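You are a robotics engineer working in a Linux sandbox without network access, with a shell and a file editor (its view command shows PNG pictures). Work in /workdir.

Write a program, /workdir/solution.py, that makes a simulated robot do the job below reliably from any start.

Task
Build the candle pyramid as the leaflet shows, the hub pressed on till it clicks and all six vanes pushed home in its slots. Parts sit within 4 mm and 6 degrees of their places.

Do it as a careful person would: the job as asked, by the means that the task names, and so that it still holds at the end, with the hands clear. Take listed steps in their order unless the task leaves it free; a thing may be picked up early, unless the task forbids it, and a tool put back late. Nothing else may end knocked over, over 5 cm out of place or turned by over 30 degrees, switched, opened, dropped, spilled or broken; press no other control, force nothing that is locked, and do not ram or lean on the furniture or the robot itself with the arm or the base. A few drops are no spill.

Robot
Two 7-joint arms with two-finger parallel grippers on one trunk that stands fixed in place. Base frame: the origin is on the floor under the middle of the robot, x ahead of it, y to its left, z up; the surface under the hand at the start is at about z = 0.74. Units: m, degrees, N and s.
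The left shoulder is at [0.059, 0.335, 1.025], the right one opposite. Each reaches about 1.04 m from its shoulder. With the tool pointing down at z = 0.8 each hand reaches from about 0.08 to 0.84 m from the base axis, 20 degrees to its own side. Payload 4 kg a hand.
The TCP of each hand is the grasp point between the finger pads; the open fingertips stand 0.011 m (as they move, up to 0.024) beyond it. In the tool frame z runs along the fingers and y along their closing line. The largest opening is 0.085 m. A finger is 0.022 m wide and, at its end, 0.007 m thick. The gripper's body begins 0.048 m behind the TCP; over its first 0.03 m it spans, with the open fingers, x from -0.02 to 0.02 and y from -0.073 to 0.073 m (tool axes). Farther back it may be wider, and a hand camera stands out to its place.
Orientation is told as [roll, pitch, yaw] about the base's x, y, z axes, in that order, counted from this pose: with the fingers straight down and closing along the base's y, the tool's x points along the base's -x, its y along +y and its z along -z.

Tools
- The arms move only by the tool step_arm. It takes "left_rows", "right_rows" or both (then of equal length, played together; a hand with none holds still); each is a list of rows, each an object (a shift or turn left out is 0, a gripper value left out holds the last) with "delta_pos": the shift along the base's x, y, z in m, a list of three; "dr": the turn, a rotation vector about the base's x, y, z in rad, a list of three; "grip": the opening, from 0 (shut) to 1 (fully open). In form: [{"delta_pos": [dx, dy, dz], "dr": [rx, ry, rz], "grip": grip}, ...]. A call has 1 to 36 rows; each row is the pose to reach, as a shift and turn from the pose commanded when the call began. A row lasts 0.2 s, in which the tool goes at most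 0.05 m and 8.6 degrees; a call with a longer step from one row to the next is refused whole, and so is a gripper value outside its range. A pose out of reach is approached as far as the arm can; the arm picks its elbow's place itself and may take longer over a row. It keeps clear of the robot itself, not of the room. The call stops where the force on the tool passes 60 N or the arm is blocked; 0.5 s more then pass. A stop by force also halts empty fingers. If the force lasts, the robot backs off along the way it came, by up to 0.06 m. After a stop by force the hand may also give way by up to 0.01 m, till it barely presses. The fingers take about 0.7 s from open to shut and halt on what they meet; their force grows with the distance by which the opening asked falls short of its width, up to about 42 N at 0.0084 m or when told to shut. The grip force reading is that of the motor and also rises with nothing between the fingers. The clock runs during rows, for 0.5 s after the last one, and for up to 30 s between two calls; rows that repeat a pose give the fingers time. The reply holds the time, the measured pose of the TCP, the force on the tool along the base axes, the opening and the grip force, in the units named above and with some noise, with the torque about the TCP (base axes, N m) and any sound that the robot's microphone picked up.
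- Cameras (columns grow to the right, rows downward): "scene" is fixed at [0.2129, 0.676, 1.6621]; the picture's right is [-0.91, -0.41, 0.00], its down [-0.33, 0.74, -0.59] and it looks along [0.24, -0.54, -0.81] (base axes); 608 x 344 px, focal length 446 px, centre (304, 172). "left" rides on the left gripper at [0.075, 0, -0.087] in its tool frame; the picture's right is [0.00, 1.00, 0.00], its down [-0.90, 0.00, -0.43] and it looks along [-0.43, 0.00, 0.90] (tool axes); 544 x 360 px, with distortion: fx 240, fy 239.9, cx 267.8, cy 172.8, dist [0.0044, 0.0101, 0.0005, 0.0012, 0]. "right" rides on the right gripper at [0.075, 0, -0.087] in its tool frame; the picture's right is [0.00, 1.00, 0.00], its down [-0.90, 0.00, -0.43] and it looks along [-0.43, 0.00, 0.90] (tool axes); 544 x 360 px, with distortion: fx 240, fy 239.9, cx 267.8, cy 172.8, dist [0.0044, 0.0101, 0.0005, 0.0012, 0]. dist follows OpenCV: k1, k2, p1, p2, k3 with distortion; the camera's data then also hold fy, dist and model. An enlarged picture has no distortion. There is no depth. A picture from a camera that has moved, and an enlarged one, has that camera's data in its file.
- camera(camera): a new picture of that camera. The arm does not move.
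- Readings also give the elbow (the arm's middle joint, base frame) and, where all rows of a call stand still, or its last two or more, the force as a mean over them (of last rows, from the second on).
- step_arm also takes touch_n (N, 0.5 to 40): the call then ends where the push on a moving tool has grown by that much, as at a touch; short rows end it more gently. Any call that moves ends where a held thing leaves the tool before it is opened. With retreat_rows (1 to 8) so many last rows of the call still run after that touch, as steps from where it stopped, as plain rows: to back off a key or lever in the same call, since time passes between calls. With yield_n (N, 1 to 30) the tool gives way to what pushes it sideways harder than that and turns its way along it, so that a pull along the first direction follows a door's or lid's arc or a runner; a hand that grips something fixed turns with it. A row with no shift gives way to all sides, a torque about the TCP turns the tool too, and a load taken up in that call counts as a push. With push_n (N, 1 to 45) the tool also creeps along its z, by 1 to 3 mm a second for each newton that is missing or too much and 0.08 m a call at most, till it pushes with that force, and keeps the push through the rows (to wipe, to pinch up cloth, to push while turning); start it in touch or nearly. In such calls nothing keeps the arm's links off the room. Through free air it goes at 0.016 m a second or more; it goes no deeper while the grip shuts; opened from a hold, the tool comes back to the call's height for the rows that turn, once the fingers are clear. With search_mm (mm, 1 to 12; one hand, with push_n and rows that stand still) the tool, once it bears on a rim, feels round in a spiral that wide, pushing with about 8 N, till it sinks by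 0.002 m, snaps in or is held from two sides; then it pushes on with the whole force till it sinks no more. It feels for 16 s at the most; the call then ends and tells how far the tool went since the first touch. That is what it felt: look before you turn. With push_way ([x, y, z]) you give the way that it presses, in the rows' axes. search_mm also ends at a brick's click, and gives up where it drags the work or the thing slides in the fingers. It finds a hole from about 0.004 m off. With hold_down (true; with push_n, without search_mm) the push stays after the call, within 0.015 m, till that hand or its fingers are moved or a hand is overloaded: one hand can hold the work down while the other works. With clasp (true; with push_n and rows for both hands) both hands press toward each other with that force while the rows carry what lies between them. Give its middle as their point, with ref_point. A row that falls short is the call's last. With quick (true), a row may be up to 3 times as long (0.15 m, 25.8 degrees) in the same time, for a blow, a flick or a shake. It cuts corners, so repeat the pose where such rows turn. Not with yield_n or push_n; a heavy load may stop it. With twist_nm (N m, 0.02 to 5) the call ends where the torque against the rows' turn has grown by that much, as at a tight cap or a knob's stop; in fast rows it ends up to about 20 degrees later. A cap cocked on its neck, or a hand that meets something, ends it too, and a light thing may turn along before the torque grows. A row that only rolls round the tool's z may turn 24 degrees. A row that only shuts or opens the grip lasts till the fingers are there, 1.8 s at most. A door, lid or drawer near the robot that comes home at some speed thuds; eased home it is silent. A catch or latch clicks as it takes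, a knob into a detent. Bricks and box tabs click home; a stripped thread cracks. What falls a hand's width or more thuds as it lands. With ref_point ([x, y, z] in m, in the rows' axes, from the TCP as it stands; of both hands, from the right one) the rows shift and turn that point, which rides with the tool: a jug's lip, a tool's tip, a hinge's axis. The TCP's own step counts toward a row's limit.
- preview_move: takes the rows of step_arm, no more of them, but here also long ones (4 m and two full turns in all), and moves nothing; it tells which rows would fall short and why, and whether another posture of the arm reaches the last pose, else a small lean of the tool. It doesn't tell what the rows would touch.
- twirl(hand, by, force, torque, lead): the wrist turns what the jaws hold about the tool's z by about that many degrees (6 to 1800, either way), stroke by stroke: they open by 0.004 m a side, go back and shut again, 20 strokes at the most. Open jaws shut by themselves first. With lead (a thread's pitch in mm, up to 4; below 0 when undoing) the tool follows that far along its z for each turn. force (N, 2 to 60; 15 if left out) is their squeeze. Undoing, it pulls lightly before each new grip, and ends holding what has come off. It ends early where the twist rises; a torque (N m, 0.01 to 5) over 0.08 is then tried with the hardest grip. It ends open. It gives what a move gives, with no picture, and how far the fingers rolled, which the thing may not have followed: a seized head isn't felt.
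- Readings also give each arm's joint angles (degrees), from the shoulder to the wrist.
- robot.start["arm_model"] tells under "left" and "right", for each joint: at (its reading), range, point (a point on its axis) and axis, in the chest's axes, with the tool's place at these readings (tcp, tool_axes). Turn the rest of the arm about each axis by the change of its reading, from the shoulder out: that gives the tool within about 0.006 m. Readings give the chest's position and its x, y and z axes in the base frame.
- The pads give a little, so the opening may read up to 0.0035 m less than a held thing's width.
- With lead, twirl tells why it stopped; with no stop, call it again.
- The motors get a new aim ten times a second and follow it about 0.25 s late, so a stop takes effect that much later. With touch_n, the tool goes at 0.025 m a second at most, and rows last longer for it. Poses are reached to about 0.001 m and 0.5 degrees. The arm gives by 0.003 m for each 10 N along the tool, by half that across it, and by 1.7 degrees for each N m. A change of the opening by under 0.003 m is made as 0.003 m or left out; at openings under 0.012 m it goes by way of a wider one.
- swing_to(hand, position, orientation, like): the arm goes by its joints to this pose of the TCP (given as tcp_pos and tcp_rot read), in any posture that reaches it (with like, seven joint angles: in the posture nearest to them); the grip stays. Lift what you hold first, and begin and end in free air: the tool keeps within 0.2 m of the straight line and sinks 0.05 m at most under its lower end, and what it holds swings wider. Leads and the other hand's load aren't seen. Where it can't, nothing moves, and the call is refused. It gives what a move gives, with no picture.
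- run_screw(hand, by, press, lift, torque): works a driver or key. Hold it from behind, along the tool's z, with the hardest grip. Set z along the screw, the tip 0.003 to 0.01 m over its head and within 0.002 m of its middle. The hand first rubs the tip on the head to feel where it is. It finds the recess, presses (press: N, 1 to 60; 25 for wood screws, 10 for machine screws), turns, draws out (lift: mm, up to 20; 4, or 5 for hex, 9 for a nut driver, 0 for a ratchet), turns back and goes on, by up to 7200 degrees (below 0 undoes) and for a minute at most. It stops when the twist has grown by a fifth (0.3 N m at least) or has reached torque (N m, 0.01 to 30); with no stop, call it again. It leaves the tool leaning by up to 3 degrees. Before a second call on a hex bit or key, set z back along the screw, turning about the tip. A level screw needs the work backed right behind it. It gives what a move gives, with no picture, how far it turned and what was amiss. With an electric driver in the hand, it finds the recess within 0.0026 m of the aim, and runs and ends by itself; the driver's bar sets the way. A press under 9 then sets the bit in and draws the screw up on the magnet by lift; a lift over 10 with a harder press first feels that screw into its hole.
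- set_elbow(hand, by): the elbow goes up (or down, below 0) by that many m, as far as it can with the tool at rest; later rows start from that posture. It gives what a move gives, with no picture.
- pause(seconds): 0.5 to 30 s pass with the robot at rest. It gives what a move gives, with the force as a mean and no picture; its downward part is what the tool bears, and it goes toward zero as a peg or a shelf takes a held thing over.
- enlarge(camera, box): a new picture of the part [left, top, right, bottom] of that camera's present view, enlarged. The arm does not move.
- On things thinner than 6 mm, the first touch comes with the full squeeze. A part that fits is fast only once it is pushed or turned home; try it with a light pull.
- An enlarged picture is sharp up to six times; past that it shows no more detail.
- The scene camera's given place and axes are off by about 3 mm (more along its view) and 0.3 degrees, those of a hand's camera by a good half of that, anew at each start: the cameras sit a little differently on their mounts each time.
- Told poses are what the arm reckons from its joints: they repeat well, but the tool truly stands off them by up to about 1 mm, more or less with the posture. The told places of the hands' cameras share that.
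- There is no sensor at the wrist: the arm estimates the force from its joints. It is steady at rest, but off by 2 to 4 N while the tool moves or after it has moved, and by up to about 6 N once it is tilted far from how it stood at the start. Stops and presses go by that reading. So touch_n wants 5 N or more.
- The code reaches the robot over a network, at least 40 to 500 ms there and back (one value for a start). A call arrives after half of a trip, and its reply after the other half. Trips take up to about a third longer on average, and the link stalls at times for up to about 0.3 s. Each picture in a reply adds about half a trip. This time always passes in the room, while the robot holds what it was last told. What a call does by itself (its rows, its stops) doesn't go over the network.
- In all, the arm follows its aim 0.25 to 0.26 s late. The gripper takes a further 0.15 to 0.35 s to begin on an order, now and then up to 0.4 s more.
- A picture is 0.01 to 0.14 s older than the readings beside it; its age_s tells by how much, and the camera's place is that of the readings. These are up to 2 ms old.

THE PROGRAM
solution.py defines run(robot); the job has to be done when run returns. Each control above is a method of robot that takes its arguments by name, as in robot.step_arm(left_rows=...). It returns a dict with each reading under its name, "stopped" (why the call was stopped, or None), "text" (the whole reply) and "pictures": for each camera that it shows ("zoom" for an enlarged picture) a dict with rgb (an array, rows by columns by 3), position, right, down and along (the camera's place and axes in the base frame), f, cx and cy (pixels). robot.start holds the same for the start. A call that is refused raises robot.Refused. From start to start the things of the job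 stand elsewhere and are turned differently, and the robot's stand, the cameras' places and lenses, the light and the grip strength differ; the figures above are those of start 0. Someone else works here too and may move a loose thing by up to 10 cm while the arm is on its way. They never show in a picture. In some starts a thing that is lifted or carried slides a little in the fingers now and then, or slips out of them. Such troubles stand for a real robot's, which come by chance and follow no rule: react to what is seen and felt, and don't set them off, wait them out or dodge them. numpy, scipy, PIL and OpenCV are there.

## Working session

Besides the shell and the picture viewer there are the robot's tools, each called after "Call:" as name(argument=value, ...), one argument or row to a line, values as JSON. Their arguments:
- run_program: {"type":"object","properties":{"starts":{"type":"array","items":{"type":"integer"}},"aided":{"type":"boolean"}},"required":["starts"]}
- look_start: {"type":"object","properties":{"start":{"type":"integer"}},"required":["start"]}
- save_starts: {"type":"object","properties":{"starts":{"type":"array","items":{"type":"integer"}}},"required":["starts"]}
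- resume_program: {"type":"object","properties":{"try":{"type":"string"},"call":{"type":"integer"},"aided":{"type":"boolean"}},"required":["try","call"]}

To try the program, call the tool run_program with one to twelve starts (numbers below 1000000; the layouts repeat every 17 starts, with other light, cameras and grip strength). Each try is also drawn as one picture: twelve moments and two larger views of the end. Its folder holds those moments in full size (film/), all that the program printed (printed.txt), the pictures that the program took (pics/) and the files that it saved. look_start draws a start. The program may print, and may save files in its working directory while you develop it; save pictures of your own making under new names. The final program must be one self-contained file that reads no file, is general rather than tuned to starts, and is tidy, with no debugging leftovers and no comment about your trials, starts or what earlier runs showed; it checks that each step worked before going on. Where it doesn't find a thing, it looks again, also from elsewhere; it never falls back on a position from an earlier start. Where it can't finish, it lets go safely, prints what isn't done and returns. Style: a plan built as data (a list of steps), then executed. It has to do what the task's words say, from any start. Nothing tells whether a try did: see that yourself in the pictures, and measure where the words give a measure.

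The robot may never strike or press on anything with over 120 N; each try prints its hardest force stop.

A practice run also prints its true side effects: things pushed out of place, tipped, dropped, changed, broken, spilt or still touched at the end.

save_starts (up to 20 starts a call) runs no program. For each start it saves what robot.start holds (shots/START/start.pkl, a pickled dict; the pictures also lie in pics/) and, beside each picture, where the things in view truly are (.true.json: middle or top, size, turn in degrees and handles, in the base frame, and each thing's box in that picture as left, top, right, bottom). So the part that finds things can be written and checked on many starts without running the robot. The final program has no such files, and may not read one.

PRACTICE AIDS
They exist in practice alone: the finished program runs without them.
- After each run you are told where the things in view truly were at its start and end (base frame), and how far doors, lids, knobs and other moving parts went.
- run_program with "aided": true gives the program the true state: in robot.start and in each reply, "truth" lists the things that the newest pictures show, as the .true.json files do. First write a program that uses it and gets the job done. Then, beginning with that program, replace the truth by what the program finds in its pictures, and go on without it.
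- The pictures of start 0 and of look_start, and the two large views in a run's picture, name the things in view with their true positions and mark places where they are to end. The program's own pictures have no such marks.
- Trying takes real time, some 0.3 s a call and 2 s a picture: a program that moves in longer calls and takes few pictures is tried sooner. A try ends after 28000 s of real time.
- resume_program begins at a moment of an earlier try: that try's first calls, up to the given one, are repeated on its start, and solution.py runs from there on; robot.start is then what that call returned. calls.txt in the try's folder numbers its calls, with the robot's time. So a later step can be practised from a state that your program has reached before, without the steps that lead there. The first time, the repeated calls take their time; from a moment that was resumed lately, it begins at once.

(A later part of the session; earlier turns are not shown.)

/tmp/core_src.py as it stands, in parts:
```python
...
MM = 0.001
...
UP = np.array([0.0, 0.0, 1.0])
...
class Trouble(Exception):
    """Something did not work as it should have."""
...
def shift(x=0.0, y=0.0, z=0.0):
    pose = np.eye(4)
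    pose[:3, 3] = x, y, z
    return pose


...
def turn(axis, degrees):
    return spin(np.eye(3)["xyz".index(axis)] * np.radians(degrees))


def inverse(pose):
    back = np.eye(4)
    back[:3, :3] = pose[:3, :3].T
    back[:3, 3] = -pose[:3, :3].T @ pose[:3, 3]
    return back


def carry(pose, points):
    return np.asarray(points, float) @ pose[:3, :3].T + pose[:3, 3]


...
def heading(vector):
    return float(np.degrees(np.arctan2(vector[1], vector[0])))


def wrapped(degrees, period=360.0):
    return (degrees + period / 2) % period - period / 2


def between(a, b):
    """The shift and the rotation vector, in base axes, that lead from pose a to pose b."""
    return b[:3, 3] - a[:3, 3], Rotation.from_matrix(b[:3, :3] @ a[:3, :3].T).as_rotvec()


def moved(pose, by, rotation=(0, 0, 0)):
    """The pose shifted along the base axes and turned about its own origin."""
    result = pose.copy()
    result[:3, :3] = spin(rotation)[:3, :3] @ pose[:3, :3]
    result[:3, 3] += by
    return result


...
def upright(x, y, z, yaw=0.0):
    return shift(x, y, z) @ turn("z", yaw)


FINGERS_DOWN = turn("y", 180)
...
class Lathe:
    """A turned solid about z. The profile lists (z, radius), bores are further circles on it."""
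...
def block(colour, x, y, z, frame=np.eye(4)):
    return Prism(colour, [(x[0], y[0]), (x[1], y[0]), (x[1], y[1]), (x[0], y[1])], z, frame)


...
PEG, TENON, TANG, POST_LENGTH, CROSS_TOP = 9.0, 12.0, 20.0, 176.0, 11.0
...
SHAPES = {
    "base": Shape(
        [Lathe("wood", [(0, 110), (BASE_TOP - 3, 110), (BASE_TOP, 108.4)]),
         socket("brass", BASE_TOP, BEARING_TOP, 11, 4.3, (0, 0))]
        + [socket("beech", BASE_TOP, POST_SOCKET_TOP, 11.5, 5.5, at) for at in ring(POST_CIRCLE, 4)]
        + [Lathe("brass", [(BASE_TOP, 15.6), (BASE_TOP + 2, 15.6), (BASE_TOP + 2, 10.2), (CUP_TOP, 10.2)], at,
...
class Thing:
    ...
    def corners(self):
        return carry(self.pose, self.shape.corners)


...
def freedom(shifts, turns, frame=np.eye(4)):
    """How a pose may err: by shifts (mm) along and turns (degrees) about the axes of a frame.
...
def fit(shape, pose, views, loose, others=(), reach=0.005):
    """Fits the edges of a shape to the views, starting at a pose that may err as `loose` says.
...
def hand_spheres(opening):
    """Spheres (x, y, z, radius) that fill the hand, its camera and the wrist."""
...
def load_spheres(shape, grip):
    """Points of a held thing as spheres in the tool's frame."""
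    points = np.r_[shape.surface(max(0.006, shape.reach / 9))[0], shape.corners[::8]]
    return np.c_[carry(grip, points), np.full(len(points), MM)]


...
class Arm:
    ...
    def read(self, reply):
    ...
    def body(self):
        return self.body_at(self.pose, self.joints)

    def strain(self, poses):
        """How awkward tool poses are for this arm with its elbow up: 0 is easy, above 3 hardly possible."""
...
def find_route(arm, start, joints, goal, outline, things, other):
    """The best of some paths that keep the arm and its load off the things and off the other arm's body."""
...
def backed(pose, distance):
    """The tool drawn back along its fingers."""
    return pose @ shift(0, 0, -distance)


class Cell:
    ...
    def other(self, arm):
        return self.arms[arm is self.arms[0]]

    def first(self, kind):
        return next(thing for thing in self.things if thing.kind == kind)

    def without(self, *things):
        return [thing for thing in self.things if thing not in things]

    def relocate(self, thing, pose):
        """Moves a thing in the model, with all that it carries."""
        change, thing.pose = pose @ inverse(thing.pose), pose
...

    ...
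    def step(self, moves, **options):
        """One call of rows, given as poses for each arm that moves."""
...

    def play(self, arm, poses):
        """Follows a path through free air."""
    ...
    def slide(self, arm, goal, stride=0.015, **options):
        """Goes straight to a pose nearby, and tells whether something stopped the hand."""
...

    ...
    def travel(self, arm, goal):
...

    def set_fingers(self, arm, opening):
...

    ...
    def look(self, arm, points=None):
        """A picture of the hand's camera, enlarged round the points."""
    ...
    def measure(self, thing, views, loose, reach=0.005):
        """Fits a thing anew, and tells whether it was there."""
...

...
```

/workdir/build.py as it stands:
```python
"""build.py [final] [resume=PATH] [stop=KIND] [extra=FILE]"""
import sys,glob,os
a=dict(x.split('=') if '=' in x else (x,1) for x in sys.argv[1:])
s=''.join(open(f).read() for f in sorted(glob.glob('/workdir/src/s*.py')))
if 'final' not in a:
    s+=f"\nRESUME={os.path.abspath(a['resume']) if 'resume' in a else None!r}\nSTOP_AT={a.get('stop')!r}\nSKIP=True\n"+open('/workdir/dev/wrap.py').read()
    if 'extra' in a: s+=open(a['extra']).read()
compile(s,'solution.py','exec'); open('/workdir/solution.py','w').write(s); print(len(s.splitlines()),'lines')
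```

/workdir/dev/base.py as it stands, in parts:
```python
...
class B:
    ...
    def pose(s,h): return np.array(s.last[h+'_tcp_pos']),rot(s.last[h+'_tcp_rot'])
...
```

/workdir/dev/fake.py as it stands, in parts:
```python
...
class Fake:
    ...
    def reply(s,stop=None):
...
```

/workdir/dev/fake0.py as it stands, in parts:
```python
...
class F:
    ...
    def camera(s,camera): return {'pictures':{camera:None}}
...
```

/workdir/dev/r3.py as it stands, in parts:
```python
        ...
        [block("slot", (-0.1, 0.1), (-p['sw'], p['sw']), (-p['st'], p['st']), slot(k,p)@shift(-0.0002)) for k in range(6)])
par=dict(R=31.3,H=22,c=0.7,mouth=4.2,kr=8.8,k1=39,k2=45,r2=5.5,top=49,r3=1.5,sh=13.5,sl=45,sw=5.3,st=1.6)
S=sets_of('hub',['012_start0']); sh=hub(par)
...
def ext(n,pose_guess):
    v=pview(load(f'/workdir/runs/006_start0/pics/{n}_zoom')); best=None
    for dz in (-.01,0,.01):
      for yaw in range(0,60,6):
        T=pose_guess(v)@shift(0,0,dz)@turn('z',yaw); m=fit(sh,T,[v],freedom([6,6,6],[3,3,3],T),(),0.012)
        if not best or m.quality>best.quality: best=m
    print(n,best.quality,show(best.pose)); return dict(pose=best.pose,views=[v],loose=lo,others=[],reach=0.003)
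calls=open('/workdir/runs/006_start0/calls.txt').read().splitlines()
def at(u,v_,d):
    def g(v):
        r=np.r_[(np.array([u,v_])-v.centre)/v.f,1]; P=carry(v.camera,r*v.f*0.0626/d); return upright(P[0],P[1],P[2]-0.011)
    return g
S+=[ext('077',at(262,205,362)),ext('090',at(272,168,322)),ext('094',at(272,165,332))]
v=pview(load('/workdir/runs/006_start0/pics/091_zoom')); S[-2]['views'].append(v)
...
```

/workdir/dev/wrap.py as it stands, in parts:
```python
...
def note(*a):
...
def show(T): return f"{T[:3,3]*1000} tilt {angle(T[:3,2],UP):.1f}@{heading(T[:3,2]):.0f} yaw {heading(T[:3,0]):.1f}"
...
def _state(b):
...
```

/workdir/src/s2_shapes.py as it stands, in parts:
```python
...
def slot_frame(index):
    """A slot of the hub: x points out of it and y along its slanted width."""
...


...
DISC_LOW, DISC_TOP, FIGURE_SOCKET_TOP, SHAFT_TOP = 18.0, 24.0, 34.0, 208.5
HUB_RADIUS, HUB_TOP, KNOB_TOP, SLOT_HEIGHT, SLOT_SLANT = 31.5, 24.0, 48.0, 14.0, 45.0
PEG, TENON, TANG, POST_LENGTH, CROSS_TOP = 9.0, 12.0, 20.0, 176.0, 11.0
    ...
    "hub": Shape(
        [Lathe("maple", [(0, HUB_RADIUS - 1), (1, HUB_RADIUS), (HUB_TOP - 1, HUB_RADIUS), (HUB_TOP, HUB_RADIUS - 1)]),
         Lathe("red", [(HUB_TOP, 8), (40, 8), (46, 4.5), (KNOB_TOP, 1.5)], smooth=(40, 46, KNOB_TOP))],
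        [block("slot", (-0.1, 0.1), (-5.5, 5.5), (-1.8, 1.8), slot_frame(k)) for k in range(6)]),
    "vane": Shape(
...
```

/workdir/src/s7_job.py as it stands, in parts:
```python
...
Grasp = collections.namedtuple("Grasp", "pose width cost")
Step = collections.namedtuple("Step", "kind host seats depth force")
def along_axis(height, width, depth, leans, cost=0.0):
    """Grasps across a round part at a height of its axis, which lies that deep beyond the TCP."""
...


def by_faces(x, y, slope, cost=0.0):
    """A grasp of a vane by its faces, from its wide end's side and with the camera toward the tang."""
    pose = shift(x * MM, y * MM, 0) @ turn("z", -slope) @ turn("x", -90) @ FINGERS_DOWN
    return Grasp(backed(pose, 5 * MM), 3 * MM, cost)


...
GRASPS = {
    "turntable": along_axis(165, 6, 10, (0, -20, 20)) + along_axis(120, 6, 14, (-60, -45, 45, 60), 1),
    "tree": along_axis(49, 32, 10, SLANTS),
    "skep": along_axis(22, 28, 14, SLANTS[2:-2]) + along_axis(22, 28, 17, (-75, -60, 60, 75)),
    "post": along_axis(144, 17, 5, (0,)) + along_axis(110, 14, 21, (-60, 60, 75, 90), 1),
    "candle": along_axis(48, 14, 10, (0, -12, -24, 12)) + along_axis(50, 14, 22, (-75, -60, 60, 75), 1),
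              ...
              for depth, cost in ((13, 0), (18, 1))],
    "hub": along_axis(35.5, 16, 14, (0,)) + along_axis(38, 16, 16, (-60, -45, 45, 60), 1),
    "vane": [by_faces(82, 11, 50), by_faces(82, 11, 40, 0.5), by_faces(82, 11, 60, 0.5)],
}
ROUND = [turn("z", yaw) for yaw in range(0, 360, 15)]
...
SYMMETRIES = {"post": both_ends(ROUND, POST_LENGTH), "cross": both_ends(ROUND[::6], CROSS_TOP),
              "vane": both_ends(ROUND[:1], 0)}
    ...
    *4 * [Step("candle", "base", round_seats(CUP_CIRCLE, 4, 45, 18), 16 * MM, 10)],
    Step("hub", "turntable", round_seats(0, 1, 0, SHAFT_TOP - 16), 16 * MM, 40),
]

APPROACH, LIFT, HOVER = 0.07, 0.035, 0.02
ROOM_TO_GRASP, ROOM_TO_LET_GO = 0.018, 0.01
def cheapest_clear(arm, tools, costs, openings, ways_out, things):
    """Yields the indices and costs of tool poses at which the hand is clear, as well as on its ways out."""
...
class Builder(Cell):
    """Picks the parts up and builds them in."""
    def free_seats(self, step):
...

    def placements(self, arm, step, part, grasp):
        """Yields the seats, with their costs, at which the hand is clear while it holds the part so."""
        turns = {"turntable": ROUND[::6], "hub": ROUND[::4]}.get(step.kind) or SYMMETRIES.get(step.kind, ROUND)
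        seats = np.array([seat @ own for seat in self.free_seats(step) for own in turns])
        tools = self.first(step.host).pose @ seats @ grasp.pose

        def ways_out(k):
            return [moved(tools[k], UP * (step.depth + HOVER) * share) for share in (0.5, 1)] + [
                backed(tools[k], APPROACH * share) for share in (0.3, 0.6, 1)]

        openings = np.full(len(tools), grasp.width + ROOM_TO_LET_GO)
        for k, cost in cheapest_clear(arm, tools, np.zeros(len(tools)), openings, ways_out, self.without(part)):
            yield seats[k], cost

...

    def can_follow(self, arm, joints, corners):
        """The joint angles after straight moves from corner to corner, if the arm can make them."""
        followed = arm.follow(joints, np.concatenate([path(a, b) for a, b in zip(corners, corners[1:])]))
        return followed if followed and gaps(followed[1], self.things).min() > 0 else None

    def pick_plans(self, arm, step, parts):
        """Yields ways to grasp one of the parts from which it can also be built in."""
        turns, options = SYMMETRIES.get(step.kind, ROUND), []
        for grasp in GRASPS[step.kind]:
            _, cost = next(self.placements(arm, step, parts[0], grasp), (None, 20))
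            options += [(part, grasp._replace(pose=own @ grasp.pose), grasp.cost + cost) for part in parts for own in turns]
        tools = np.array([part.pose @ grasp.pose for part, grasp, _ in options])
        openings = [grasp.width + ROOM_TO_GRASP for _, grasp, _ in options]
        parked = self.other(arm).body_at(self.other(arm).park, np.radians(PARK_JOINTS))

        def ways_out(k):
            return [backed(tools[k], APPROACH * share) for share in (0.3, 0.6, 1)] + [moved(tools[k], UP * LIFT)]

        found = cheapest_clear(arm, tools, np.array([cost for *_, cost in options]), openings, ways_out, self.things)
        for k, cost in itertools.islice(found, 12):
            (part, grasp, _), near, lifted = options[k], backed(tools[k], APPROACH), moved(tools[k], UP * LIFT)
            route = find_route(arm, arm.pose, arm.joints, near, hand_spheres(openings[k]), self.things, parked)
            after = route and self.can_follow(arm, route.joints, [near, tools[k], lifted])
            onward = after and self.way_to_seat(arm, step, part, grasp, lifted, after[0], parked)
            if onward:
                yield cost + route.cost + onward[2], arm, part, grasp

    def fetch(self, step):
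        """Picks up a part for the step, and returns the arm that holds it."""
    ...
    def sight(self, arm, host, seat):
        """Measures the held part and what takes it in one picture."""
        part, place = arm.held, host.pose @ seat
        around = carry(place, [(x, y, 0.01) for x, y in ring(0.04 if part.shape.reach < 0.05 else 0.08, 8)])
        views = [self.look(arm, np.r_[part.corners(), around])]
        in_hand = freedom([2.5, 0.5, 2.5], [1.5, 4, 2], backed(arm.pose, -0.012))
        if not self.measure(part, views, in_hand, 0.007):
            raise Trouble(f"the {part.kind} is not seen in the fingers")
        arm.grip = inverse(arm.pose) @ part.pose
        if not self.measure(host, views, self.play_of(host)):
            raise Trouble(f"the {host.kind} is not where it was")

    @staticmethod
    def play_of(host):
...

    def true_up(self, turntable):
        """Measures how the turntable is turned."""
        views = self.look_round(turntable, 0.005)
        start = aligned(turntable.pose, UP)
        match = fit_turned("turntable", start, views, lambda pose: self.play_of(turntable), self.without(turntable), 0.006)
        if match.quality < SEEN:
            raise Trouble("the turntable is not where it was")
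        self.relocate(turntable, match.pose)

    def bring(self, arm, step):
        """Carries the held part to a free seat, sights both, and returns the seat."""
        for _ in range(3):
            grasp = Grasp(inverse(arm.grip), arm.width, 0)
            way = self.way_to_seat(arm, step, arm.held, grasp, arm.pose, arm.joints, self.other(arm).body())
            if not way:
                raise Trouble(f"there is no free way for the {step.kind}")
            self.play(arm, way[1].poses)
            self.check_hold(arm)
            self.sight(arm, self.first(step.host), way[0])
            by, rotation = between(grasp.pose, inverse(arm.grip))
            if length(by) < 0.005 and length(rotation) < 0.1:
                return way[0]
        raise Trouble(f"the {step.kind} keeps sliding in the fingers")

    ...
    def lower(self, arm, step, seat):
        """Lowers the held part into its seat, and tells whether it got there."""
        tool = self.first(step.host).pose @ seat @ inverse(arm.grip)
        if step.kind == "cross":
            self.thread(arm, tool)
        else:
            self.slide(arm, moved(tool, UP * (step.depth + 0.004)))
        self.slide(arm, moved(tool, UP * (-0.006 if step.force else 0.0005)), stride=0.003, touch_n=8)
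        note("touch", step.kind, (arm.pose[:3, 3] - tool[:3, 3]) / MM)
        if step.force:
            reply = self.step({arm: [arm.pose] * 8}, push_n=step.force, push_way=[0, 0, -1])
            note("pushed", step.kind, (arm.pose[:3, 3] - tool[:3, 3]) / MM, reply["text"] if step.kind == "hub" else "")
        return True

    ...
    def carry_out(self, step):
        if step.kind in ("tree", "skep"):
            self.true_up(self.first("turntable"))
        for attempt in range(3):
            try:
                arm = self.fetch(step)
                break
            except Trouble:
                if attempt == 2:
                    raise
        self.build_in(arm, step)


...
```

View /workdir/pics/m.png

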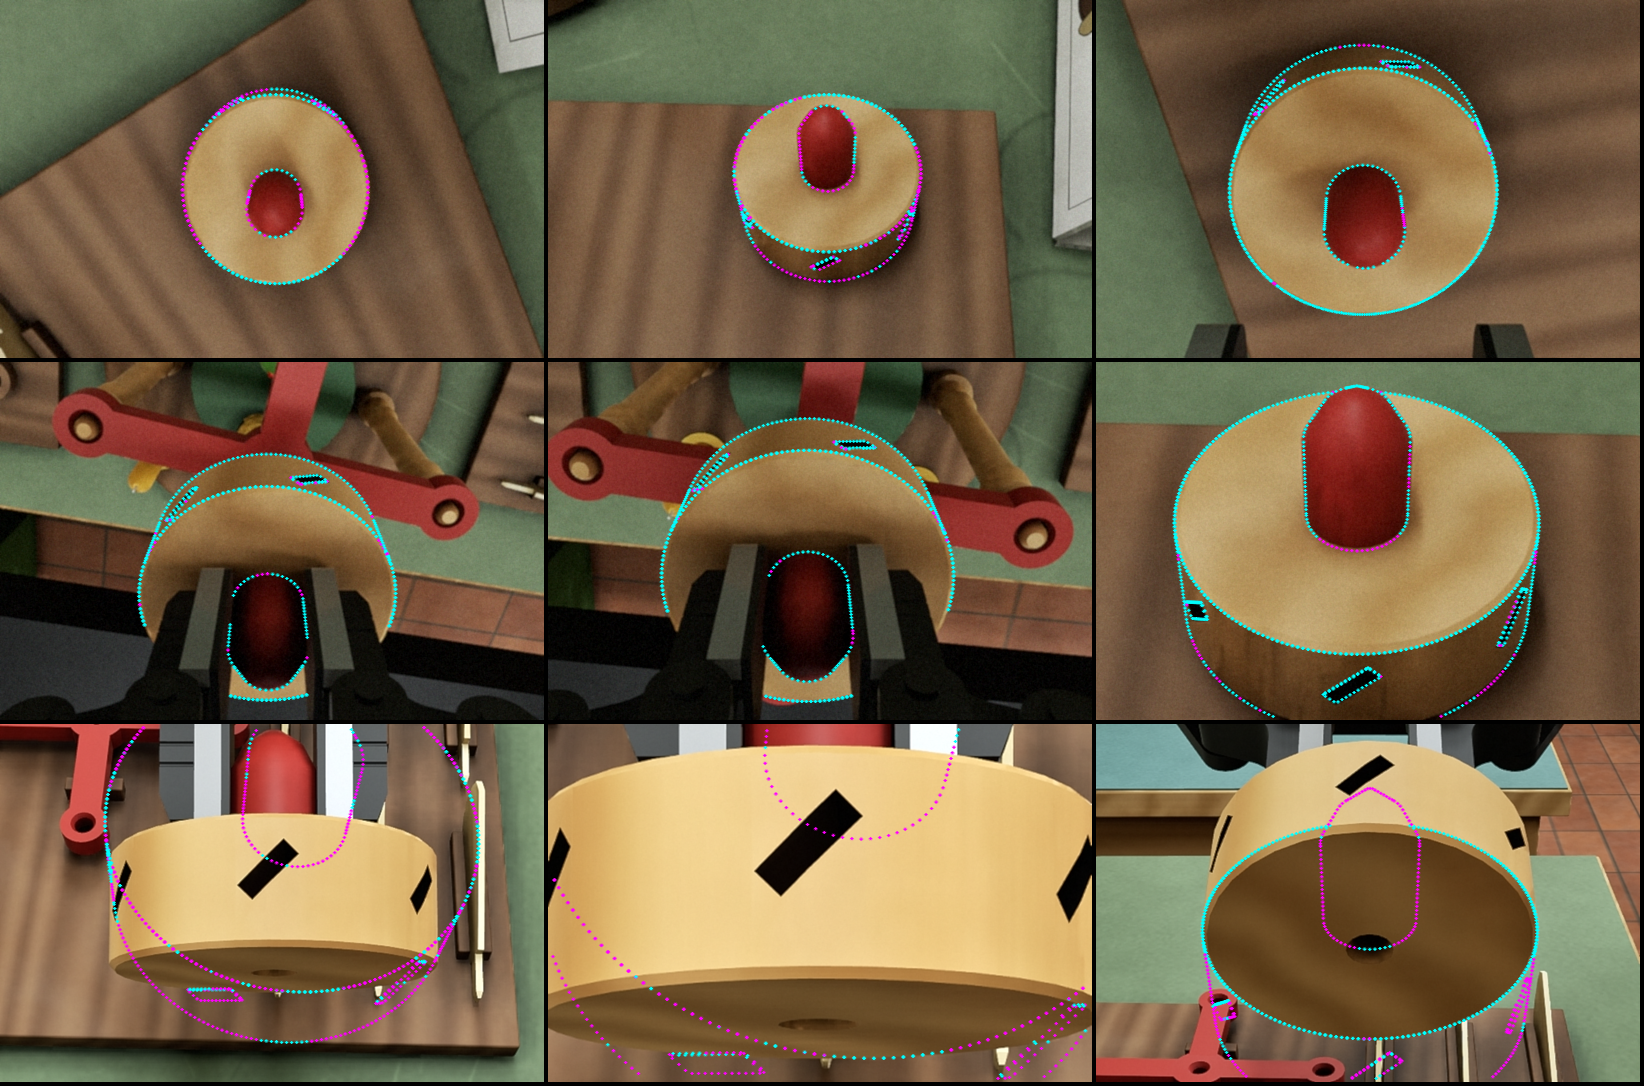

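```bash
cd /workdir/dev; python3 - <<'EOF'
s=open('r3.py').read()
s=s.replace("def at(u,v_,d):","def at(u,v_,d,below=None):").replace("return upright(P[0],P[1],P[2]-0.011)","""
        if below is None: return upright(P[0],P[1],P[2]-0.011)
        T=v.camera@turn('x',90-below); T[:3,3]=P; return T@shift(0,0,-0.011)""").replace("/d); \n","/d)\n")
s=s.replace("at(272,168,322)","at(272,178,326,12)").replace("at(272,165,332)","at(272,170,332,35)").replace("for dz in (-.01,0,.01)","for dz in (-.004,0,.004)").replace("[3,3,3],T),(),0.012","[5,5,5],T),(),0.010")
s=s.replace("H=22,c=0.7","H=22.5,c=1").replace("sh=13.5","sh=14").replace("R=31.3,","R=31.2,")
open('r3.py','w').write(s)
EOF
python3 r3.py
```

```text
077 0.6881569024278448 [ 569.6718 -155.0696  754.1714] z=[0.0013 0.0023 1.    ] yaw=30.42
090 0.6654480697936185 [ 450.585    -3.8657 1014.9904] z=[ 0.0002 -0.9404  0.3401] yaw=-168.31
094 0.8121944854398716 [ 449.8143   -5.0038 1015.3194] z=[ 0.0007 -0.9403  0.3403] yaw=-168.34
0 q 0.653 R=31.16 H=22.23 c=0.83 mouth=4.34 kr=8.79 k1=38.53 k2=44.68 r2=5.72 top=48.70 r3=1.20 sh=13.63 sl=44.73 sw=5.08 st=1.57
1 q 0.616 R=31.14 H=22.12 c=0.79 mouth=4.29 kr=8.78 k1=38.45 k2=44.68 r2=5.70 top=48.66 r3=1.19 sh=13.20 sl=44.88 sw=4.82 st=1.57
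2 q 0.624 R=31.14 H=22.07 c=0.76 mouth=4.30 kr=8.77 k1=38.44 k2=44.63 r2=5.70 top=48.66 r3=1.19 sh=13.00 sl=44.86 sw=4.88 st=1.57
3 q 0.622 R=31.14 H=22.04 c=0.74 mouth=4.30 kr=8.77 k1=38.44 k2=44.63 r2=5.69 top=48.64 r3=1.20 sh=12.88 sl=44.82 sw=5.04 st=1.56
4 q 0.619 R=31.18 H=22.16 c=0.92 mouth=4.33 kr=8.86 k1=38.15 k2=44.30 r2=5.85 top=48.59 r3=1.13 sh=12.80 sl=44.71 sw=5.12 st=1.57
5 q 0.685 R=31.22 H=22.23 c=1.00 mouth=4.33 kr=8.90 k1=38.08 k2=44.30 r2=5.84 top=48.52 r3=1.06 sh=12.77 sl=44.73 sw=5.17 st=1.57
6 q 0.712 R=31.24 H=22.25 c=1.01 mouth=4.33 kr=8.92 k1=38.04 k2=44.33 r2=5.83 top=48.53 r3=1.09 sh=12.76 sl=44.68 sw=5.22 st=1.57
7 q 0.714 R=31.26 H=22.27 c=1.01 mouth=4.34 kr=8.93 k1=38.07 k2=44.35 r2=5.85 top=48.56 r3=1.10 sh=12.75 sl=44.68 sw=5.25 st=1.58
sd R=0.04 H=0.11 c=0.04 mouth=0.20 kr=0.06 k1=0.35 k2=0.57 r2=0.39 top=1.08 r3=1.17 sh=0.11 sl=0.88 sw=0.11 st=0.06
[ 570.9704 -156.8736  755.2708] z=[ 0.0102 -0.0173  0.9998] yaw=-36.70
[ 570.7504 -156.3743  752.9211] z=[0.0008 0.0027 1.    ] yaw=-30.76
[390.5827  42.4579 985.7377] z=[-0.019  -0.015   0.9997] yaw=-8.57
[402.4476  43.2104 964.7794] z=[ 0.0125 -0.0336  0.9994] yaw=-13.94
[ 569.6565 -154.9091  754.2765] z=[0.0017 0.0036 1.    ] yaw=28.70
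[ 450.5689   -3.732  1015.3013] z=[ 0.0003 -0.9402  0.3406] yaw=-169.30
[ 449.8134   -5.0042 1015.3197] z=[ 0.0005 -0.9398  0.3418] yaw=-169.33
```

```bash
cd /workdir && python3 - <<'EOF'
p='src/s2_shapes.py'; s=open(p).read()
s=s.replace("= 31.5, 24.0, 48.0, 14.0, 45.0","= 31.2, 22.2, 48.5, 12.8, 45.0")
s=s.replace('''[Lathe("maple", [(0, HUB_RADIUS - 1), (1, HUB_RADIUS), (HUB_TOP - 1, HUB_RADIUS), (HUB_TOP, HUB_RADIUS - 1)]),
         Lathe("red", [(HUB_TOP, 8), (40, 8), (46, 4.5), (KNOB_TOP, 1.5)], smooth=(40, 46, KNOB_TOP))],
        [block("slot", (-0.1, 0.1), (-5.5, 5.5), (-1.8, 1.8), slot_frame(k)) for k in range(6)]),''','''[Lathe("maple", [(0, HUB_RADIUS - 1), (1, HUB_RADIUS), (HUB_TOP - 1, HUB_RADIUS), (HUB_TOP, HUB_RADIUS - 1)],
               bores=[(0, 4.3)], smooth=(0, HUB_TOP)),
         Lathe("red", [(HUB_TOP, 8.9), (38, 8.9), (44.3, 5.8), (KNOB_TOP, 1.1)], smooth=(38, 44.3, KNOB_TOP))],
        [block("slot", (-0.2, -0.1), (-5.3, 5.3), (-1.65, 1.65), slot_frame(k)) for k in range(6)]),''')
open(p,'w').write(s)
p='src/s7_job.py'; s=open(p).read()
s=s.replace('''turn("z", -slope) @ turn("x", -90)''','''turn("z", slope - 90) @ turn("x", -90)''')
s=s.replace('''"hub": along_axis(35.5, 16, 14, (0,)) + along_axis(38, 16, 16, (-60, -45, 45, 60), 1),''','''"hub": along_axis(34.5, 18, 14, (0,)) + along_axis(38, 18, 16, (-60, -45, 45, 60), 1),''')
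s=s.replace('''[by_faces(82, 11, 50), by_faces(82, 11, 40, 0.5), by_faces(82, 11, 60, 0.5)]''','''[by_faces(84, 14, 50), by_faces(86, 13, 38, 0.5), by_faces(82, 14, 62, 0.5)]''')
s=s.replace('''        if not self.measure(host, views, self.play_of(host)):
            raise Trouble(f"the {host.kind} is not where it was")
''','''        if part.kind == "hub":
            cross, base = self.first("cross"), self.first("base")
            match = fit(cross.shape, cross.pose, views, freedom([2, 2, 0.5], [0.3, 0.3, 1], cross.pose), self.without(cross))
            self.relocate(base, moved(base.pose, match.pose[:3, 3] - cross.pose[:3, 3]))
        elif not self.measure(host, views, self.play_of(host)):
            raise Trouble(f"the {host.kind} is not where it was")
''')
s=s.replace('''        self.relocate(turntable, match.pose)

    def bring''','''        self.relocate(turntable, match.pose)
        cross = self.first("cross")
        if cross.built:
            self.measure(cross, views, freedom([1, 1, 1], [0.5, 0.5, 1], cross.pose))

    def bring''')
s=s.replace('''if step.kind in ("tree", "skep"):''','''if step.host == "turntable":''')
s=s.replace('''reply["text"] if step.kind == "hub" else ""''','''{k: v for k, v in reply.items() if "left" not in k and "right" not in k and k not in ("text", "pictures")} if step.kind == "hub" else ""''')
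open(p,'w').write(s)
EOF
cat > dev/x1.py <<'EOF'

_rr = run
def _after(b):
    pickle.dump(_state(b), open(f"state_{_S['calls']}.pkl", 'wb'))
_co = Builder.carry_out
def _co2(self, step):
    _co(self, step)
    if step.kind == 'hub': _after(self)
Builder.carry_out = _co2
EOF
python3 build.py resume=runs/012_start0/state_296.pkl extra=dev/x1.py; sed -n '294,298p' runs/012_start0/calls.txt | cut -c1-150
```

```text
1655 lines
294 609.4 s step_arm
295 611.3 s step_arm
296 611.5 s enlarge
297 616.5 s step_arm
298 617.9 s step_arm
```

Call:
resume_program(
  try="012_start0",
  call=296,
)

```text
start 0: the program ran to its end; ended at 667 s after 26 calls; force stops 0; side effects: none; picture: runs/013_start0/film.png
truly, at the start (base frame, m): pyramid base middle [0.395, 0.041, 0.758], turned -4.0 degrees; pyramid turntable middle [0.536, 0.46, 0.844], turned 172.0 degrees; skep figure middle [0.509, 0.291, 0.777], turned -65.0 degrees; apple tree figure middle [0.647, 0.342, 0.773], turned -171.0 degrees; turned post middle [0.446, 0.411, 0.844], turned -89.0 degrees; beeswax candle middle [0.361, 0.409, 0.79], turned -89.0 degrees; turned post middle [0.448, 0.347, 0.844], turned -89.0 degrees; beeswax candle middle [0.363, 0.345, 0.79], turned -89.0 degrees; turned post middle [0.449, 0.283, 0.844], turned -89.0 degrees; beeswax candle middle [0.364, 0.281, 0.79], turned -89.0 degrees; turned post middle [0.45, 0.219, 0.844], turned -89.0 degrees; beeswax candle middle [0.365, 0.217, 0.79], turned -89.0 degrees; pyramid cross middle [0.545, -0.286, 0.77], turned -91.0 degrees; pyramid vane middle [0.449, -0.182, 0.771], turned -91.0 degrees; pyramid vane middle [0.446, -0.307, 0.771], turned -91.0 degrees; pyramid vane middle [0.402, -0.181, 0.771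], turned -91.0 degrees
truly, at the end (base frame, m): pyramid base middle [0.395, 0.041, 0.758], turned -4.0 degrees; pyramid turntable middle [0.396, 0.041, 0.862], turned 175.0 degrees; skep figure middle [0.366, 0.044, 0.805], turned 154.0 degrees; apple tree figure middle [0.426, 0.039, 0.815], turned -47.0 degrees; turned post middle [0.328, 0.046, 0.845], turned -64.0 degrees; beeswax candle middle [0.453, -0.025, 0.793], turned -139.0 degrees; turned post middle [0.391, -0.026, 0.845], turned -153.0 degrees; beeswax candle middle [0.337, 0.109, 0.793], turned -93.0 degrees; turned post middle [0.463, 0.037, 0.845], turned -50.0 degrees; beeswax candle middle [0.33, -0.017, 0.793], turned 132.0 degrees; turned post middle [0.4, 0.109, 0.845], turned -64.0 degrees; beeswax candle middle [0.462, 0.099, 0.793], turned -34.0 degrees; pyramid cross middle [0.396, 0.041, 0.925], turned -94.0 degrees; pyramid vane middle [0.449, -0.182, 0.771], turned -91.0 degrees; pyramid vane middle [0.446, -0.307, 0.771], turned -91.0 degrees; pyramid vane middle [0.402, -0.181, 0.771], turned -91.0 degrees
```

```bash
cd /workdir && sed -E 's/ c[0-9]+\]/]/; s/ q \[[-0-9 ]*\]//; s/ +/ /g' runs/013_start0/log.txt | cut -c1-260; ls runs/013_start0; tail -3 runs/013_start0/calls.txt
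```

```text
[296 0s] ===== STEP hub
[297 615s] . step_arm left 15 [0.4165, 0.0823, 1.0421] [0.1, -25.4, -120.1] F [0.5, 1.0, 0.8] w 0.0236 
[299 620s] . step_arm left 21 [0.3763, 0.0418, 1.0415] [-8.7, 2.8, 106.0] F [1.1, 0.8, 2.1] w 0.0236 
[300 624s] . step_arm left 13 [0.3522, 0.0177, 1.0417] [-0.4, -25.2, 30.3] F [1.0, 1.6, 0.2] w 0.0236 
[301 624s] fit_turned turntable q 0.62 n 529 views [298, 301] moved [ 1.54 -0.83 -0.22] [ 0.06 -0.15 -0.8 ] -> [395.16 41.35 755.65] tilt 0.2@-159 yaw -5.5
[301 624s] fit cross q 0.67 n 907 views [298, 301] moved [ 1.01 -0.74 -0.69] [ 0.36 -0.13 -0.21] -> [395.12 42.02 918.1 ] tilt 0.1@-13 yaw -93.8
[302 629s] . step_arm left 16 [0.453, 0.4729, 1.1762] [0.1, 0.4, 119.9] F [0.5, 1.0, 0.3] w 0.0236 
[303 632s] . step_arm right 12 [0.5565, -0.1856, 0.8974] [-0.3, -5.0, -120.0] F [-2.3, 0.4, 2.8] w 0.0542 
[305 635s] . step_arm right 11 [0.5733, -0.273, 0.8308] [0.6, 45.0, -89.9] F [1.0, -1.8, 1.5] w 0.0542 
[306 635s] search hub 16 1.62 [ 570.2 -158. 757.99] tilt 4.5@104 yaw 55.9
[306 635s] identify hub q 0.66 n 550 views [304, 306] moved [ 1.34 -0.15 -4.06] [ 4.24 -0.1 -32.42] -> [ 571. -156.42 753.85] tilt 0.4@63 yaw 23.5
[307 642s] . step_arm right 1 0.4235294117647059 [0.573, -0.2729, 0.831] [0.5, 44.9, -90.0] F [0.8, -1.6, 1.9] w 0.0363 
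[308 645s] . step_arm right 10 [0.5711, -0.1551, 0.8724] [-0.2, -0.2, -111.6] F [-0.5, 1.1, 0.8] w 0.0363 
[309 645s] fit hub q 0.79 n 423 views [309] moved [-0.14 -0.83 -0.4 ] [ 0.15 -0.15 1.1 ] -> [ 570.92 -157.19 753.45] tilt 0.2@85 yaw 24.6
[310 646s] . step_arm right 3 [0.5707, -0.1569, 0.8432] [-0.2, -0.2, -110.3] F [-0.2, 0.0, 2.6] w 0.0363 
[311 649s] . step_arm right 4 {'touch_n': 10} [0.5709, -0.1571, 0.8023] [0.2, -0.5, -110.3] F [-1.0, -0.3, 1.2] w 0.0363 
[312 650s] . step_arm right 1 0.0 [0.571, -0.1572, 0.8024] [0.2, -0.5, -110.3] F [-1.1, -0.4, 1.4] w 0.018 
[313 652s] . step_arm right 6 [0.5711, -0.1575, 0.8377] [0.2, -0.5, -110.3] F [-0.6, 0.0, 0.6] w 0.018 
[314 656s] . step_arm right 18 [0.3948, 0.0411, 1.0317] [0.0, 0.4, -140.4] F [0.4, -0.4, 2.0] w 0.018 
[315 656s] fit hub q 0.56 n 338 views [315] moved [0.11 0.38 0.57] [ 0.29 -0.02 1.07] -> [395.17 41.82 983.78] tilt 0.6@-120 yaw -4.3
[315 656s] fit cross q 0.63 n 207 views [315] moved [ 0.84 -0.57 0.32] [-0.03 0.05 -0.28] -> [395.95 41.45 918.41] tilt 0.2@1 yaw -94.1
[316 658s] . step_arm right 3 [0.3946, 0.0408, 1.0167] [0.2, 0.0, -141.7] F [0.0, 0.4, 1.0] w 0.018 
[317 661s] . step_arm right 10 {'touch_n': 8} [0.3955, 0.0407, 0.9965] [0.2, 0.0, -141.7] F [-0.7, 0.0, 2.4] w 0.018 stopped in row 10 (right hand): the force on the tool changed by as much as was asked; the
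[317 661s] touch hub [0.25 0.43 0.11]
[318 663s] . step_arm right 8 {'push_n': 40} [0.3977, 0.0428, 0.9946] [0.1, 0.9, -141.7] F [-1.3, -3.9, 40.3] w 0.018 heard: snap
[318 663s] pushed hub [ 2.45 2.53 -1.79] {'stopped': None, 'time': 663.0, 'chest position': [-0.0006, -0.0, 1.0249], 'chest axes': [[1.0, 0.0, 0.0006], [0.0, 1.0, 0.0001], [-0.0006, -0.0001, 1.0]], 'heard': 'snap'}
[319 663s] fit hub q 0.67 n 375 views [319] moved [-0.49 0.12 0.14] [-1.46 1.38 1.27] -> [397.4 43.21 946.82] tilt 0.9@49 yaw -4.4
[319 663s] fit cross q 0.45 n 162 views [319] moved [0.45 0.81 0.14] [ 0.09 0.13 -0.21] -> [396.39 42.26 918.56] tilt 0.3@-27 yaw -94.0
[319 663s] held at [ 1.29 1.94 -1.79] tilt 1.1@50 yaw 1.1
[320 665s] . step_arm right 1 0.3294117647058824 [0.3981, 0.0429, 0.9945] [0.1, 0.4, -141.7] F [0.6, -0.3, 0.8] w 0.0285 
[321 667s] . step_arm right 6 [0.3953, 0.04, 1.0398] [0.1, 0.4, -141.7] F [0.5, -0.5, 1.0] w 0.0285 
[322 667s] fit hub q 0.83 n 431 views [322] moved [-2.1 -2.41 -0.07] [ 0.97 -1.13 0.36] -> [395.85 41.05 946.65] tilt 0.2@169 yaw -4.0
[322 667s] left at [-0.04 -0.36 -1.96] tilt 0.1@94 yaw 1.5
[322 667s] END
calls.txt
film
film.png
fits.pkl
log.txt
pics
printed.txt
solution.py
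state_296.pkl
state_322.pkl
320 665.4 s step_arm
321 667.2 s step_arm
322 667.4 s enlarge
```

```bash
cd /workdir
python3 - <<'EOF'
p='src/s7_job.py'; s=open(p).read()
s=s.replace('''SHAFT_TOP - 16), 16 * MM, 40),
''','''SHAFT_TOP - 18), 18 * MM, 40),
    *6 * [Step("vane", "hub", [slot_frame(k) @ shift(-TANG * MM) for k in range(6)], TANG * MM, 45)],
''')
old=s[s.index('    def placements'):s.index('    def can_follow')]
new='''    def rotor(self):
        return [thing for thing in self.things if thing.built and thing.kind in ("hub", "vane")]

    def way_out(self, step, seat):
        """The direction in which a part comes out of its seat."""
        return (self.first("hub").pose @ seat)[:3, 0] if step.kind == "vane" else UP

    def placements(self, arm, step, grasp, seats, things):
        """Yields the seats, with their costs, at which the hand is clear while it holds a part so."""
        tools = self.first(step.host).pose @ np.array(seats) @ grasp.pose

        def ways_out(k):
            return [moved(tools[k], self.way_out(step, seats[k]) * (step.depth + HOVER) * share) for share in (0.5, 1)] + [
                backed(tools[k], APPROACH * share) for share in (0.3, 0.6, 1)]

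        openings = np.full(len(tools), grasp.width + ROOM_TO_LET_GO)
        for k, cost in cheapest_clear(arm, tools, np.zeros(len(tools)), openings, ways_out, things):
            yield seats[k], cost

    def choices(self, step, part):
        """All ways in which a part may sit, and what is then in the way. The hub can be turned to suit a vane."""
        if step.kind == "vane":
            return [yaw @ step.seats[0] @ own for yaw in ROUND for own in SYMMETRIES["vane"]], self.without(part, *self.rotor())
        turns = {"turntable": ROUND[::6], "hub": ROUND[::4]}.get(step.kind) or SYMMETRIES.get(step.kind, ROUND)
        return [seat @ own for seat in self.free_seats(step) for own in turns], self.without(part)

    def way_to_seat(self, arm, step, grasp, seats, things, start, joints, other):
        """The seat for a part held so, the route to the pose in front of it, and their cost."""
        outline = np.r_[hand_spheres(grasp.width), load_spheres(SHAPES[step.kind], inverse(grasp.pose))]
        for seat, cost in itertools.islice(self.placements(arm, step, grasp, seats, things), 6):
            tool = self.first(step.host).pose @ seat @ grasp.pose
            hover = moved(tool, self.way_out(step, seat) * (step.depth + HOVER))
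            route = find_route(arm, start, joints, hover, outline, things, other)
            if route and self.can_follow(arm, route.joints, [hover, tool, backed(tool, APPROACH)]):
                return seat, route, cost + route.cost
        return None

'''
s=s.replace(old,new)
s=s.replace("next(self.placements(arm, step, parts[0], grasp), (None, 20))","next(self.placements(arm, step, grasp, *self.choices(step, parts[0])), (None, 20))")
s=s.replace("self.way_to_seat(arm, step, part, grasp, lifted, after[0], parked)","self.way_to_seat(arm, step, grasp, *self.choices(step, part), lifted, after[0], parked)")
s=s.replace("self.way_to_seat(arm, step, arm.held, grasp, arm.pose, arm.joints, self.other(arm).body())","self.way_to_seat(arm, step, grasp, *self.choices(step, arm.held), arm.pose, arm.joints, self.other(arm).body())")
open(p,'w').write(s)
EOF
cat > dev/x2.py <<'EOF'

def mark(b): pickle.dump(_state(b), open(f"state_{_S['calls']}.pkl", 'wb'))
def vane_try(self, step):
    note('===== STEP vane'); hub, table = self.first('hub'), self.first('turntable')
    arm = self.fetch(step); holder = self.other(arm); vane = arm.held
    grasp = Grasp(inverse(arm.grip), arm.width, 0)
    seat, route, cost = self.way_to_seat(arm, step, grasp, *self.choices(step, vane), arm.pose, arm.joints, holder.body())
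    station = heading((hub.pose @ seat)[:3, 0]); note('station', station, cost, show(hub.pose @ seat @ grasp.pose @ FINGERS_DOWN))
    slot = min(self.free_seats(step), key=lambda s: abs(wrapped(station - heading((hub.pose @ s)[:3, 0]))))
    by = wrapped(station - heading((hub.pose @ slot)[:3, 0]))
    knob = GRASPS['hub'][0]
    tools = np.array([upright(*hub.pose[:3, 3], station + side - by) @ knob.pose for side in (90, -90)])
    note('strain', holder.strain(tools), by)
    self.set_fingers(holder, 0.036); self.travel(holder, backed(tools[0], 0.05))
    self.measure(hub, [self.look(holder, hub.corners())], freedom([2, 2, 0.5], [0.5, 0.5, 2], hub.pose))
    tool = upright(*hub.pose[:3, 3], station + 90 - by) @ knob.pose
    self.slide(holder, backed(tool, 0.03)); self.slide(holder, tool, touch_n=8); self.set_fingers(holder, 0)
    self.slide(holder, moved(holder.pose, 0, UP * np.radians(by)), stride=0.03)
    self.relocate(table, moved(table.pose, 0, UP * np.radians(by)))
    self.measure(hub, [self.look(holder, hub.corners())], freedom([2, 2, 0.5], [0.5, 0.5, 2], hub.pose))
    seats = [slot @ own for own in SYMMETRIES['vane']]
    seat, route, cost = self.way_to_seat(arm, step, grasp, seats, self.without(vane), arm.pose, arm.joints, holder.body())
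    self.play(arm, route.poses)
    def both(tag):
        out = []
        for a in (arm, holder):
            v = [self.look(a, np.r_[hub.corners(), vane.corners()])]
            mv = fit(vane.shape, vane.pose, v, freedom([2.5, 0.5, 2.5], [1.5, 4, 2], backed(arm.pose, -0.012)), self.without(vane), 0.007)
            mh = fit(hub.shape, hub.pose, v, freedom([1.5, 1.5, 1], [0.5, 0.5, 2], hub.pose), self.without(hub), 0.005)
            rel = inverse(mh.pose @ seat) @ mv.pose; note(tag, a.side, 'rel', rel[:3, 3] * 1000, np.degrees(between(np.eye(4), rel)[1])); out.append((mv, mh))
        vane.pose, hub.pose = out[0][0].pose, out[0][1].pose; arm.grip = inverse(arm.pose) @ vane.pose
    both('hover')
    out = (hub.pose @ seat)[:3, 0]
    for d in (0.026, 0.023):
        self.slide(arm, moved(hub.pose @ seat @ inverse(arm.grip), out * d)); both('near')
    mark(self)
    tool = hub.pose @ seat @ inverse(arm.grip)
    self.slide(arm, moved(tool, out * 0.0), stride=0.002, touch_n=6); note('touch', carry(inverse(hub.pose @ seat), vane.pose[:3, 3]) * 1000); both('touch')
    mark(self)
    raise SystemExit
Builder.carry_out = vane_try
EOF
python3 build.py resume=runs/013_start0/state_322.pkl extra=dev/x2.py
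```

```text
1700 lines
```

Call:
resume_program(
  try="013_start0",
  call=322,
)

```text
start 0: the program ran to its end; ended at 703 s after 27 calls; force stops 0; side effects: advent hub is still touched; advent vane1 is still touched; picture: runs/014_start0/film.png
truly, at the start (base frame, m): pyramid base middle [0.395, 0.041, 0.758], turned -4.0 degrees; pyramid turntable middle [0.536, 0.46, 0.844], turned 172.0 degrees; skep figure middle [0.509, 0.291, 0.777], turned -65.0 degrees; apple tree figure middle [0.647, 0.342, 0.773], turned -171.0 degrees; turned post middle [0.446, 0.411, 0.844], turned -89.0 degrees; beeswax candle middle [0.361, 0.409, 0.79], turned -89.0 degrees; turned post middle [0.448, 0.347, 0.844], turned -89.0 degrees; beeswax candle middle [0.363, 0.345, 0.79], turned -89.0 degrees; turned post middle [0.449, 0.283, 0.844], turned -89.0 degrees; beeswax candle middle [0.364, 0.281, 0.79], turned -89.0 degrees; turned post middle [0.45, 0.219, 0.844], turned -89.0 degrees; beeswax candle middle [0.365, 0.217, 0.79], turned -89.0 degrees; pyramid cross middle [0.545, -0.286, 0.77], turned -91.0 degrees; pyramid vane middle [0.449, -0.182, 0.771], turned -91.0 degrees; pyramid vane middle [0.446, -0.307, 0.771], turned -91.0 degrees; pyramid vane middle [0.402, -0.181, 0.771], turned -91.0 degrees
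truly, at the end (base frame, m): pyramid base middle [0.395, 0.041, 0.758], turned -4.0 degrees; pyramid turntable middle [0.396, 0.042, 0.862], turned -170.0 degrees; skep figure middle [0.366, 0.036, 0.805], turned 170.0 degrees; apple tree figure middle [0.425, 0.047, 0.815], turned -32.0 degrees; turned post middle [0.328, 0.046, 0.845], turned -64.0 degrees; beeswax candle middle [0.453, -0.025, 0.793], turned -139.0 degrees; turned post middle [0.391, -0.026, 0.845], turned -153.0 degrees; beeswax candle middle [0.337, 0.109, 0.793], turned -93.0 degrees; turned post middle [0.463, 0.037, 0.845], turned -50.0 degrees; beeswax candle middle [0.33, -0.017, 0.793], turned 132.0 degrees; turned post middle [0.4, 0.109, 0.845], turned -64.0 degrees; beeswax candle middle [0.462, 0.099, 0.793], turned -34.0 degrees; pyramid cross middle [0.396, 0.041, 0.925], turned -94.0 degrees; pyramid vane middle [0.449, -0.182, 0.771], turned -91.0 degrees; pyramid vane middle [0.368, -0.038, 0.96], turned -108.0 degrees; pyramid vane middle [0.402, -0.181, 0.771], turned -91.0 degrees
```

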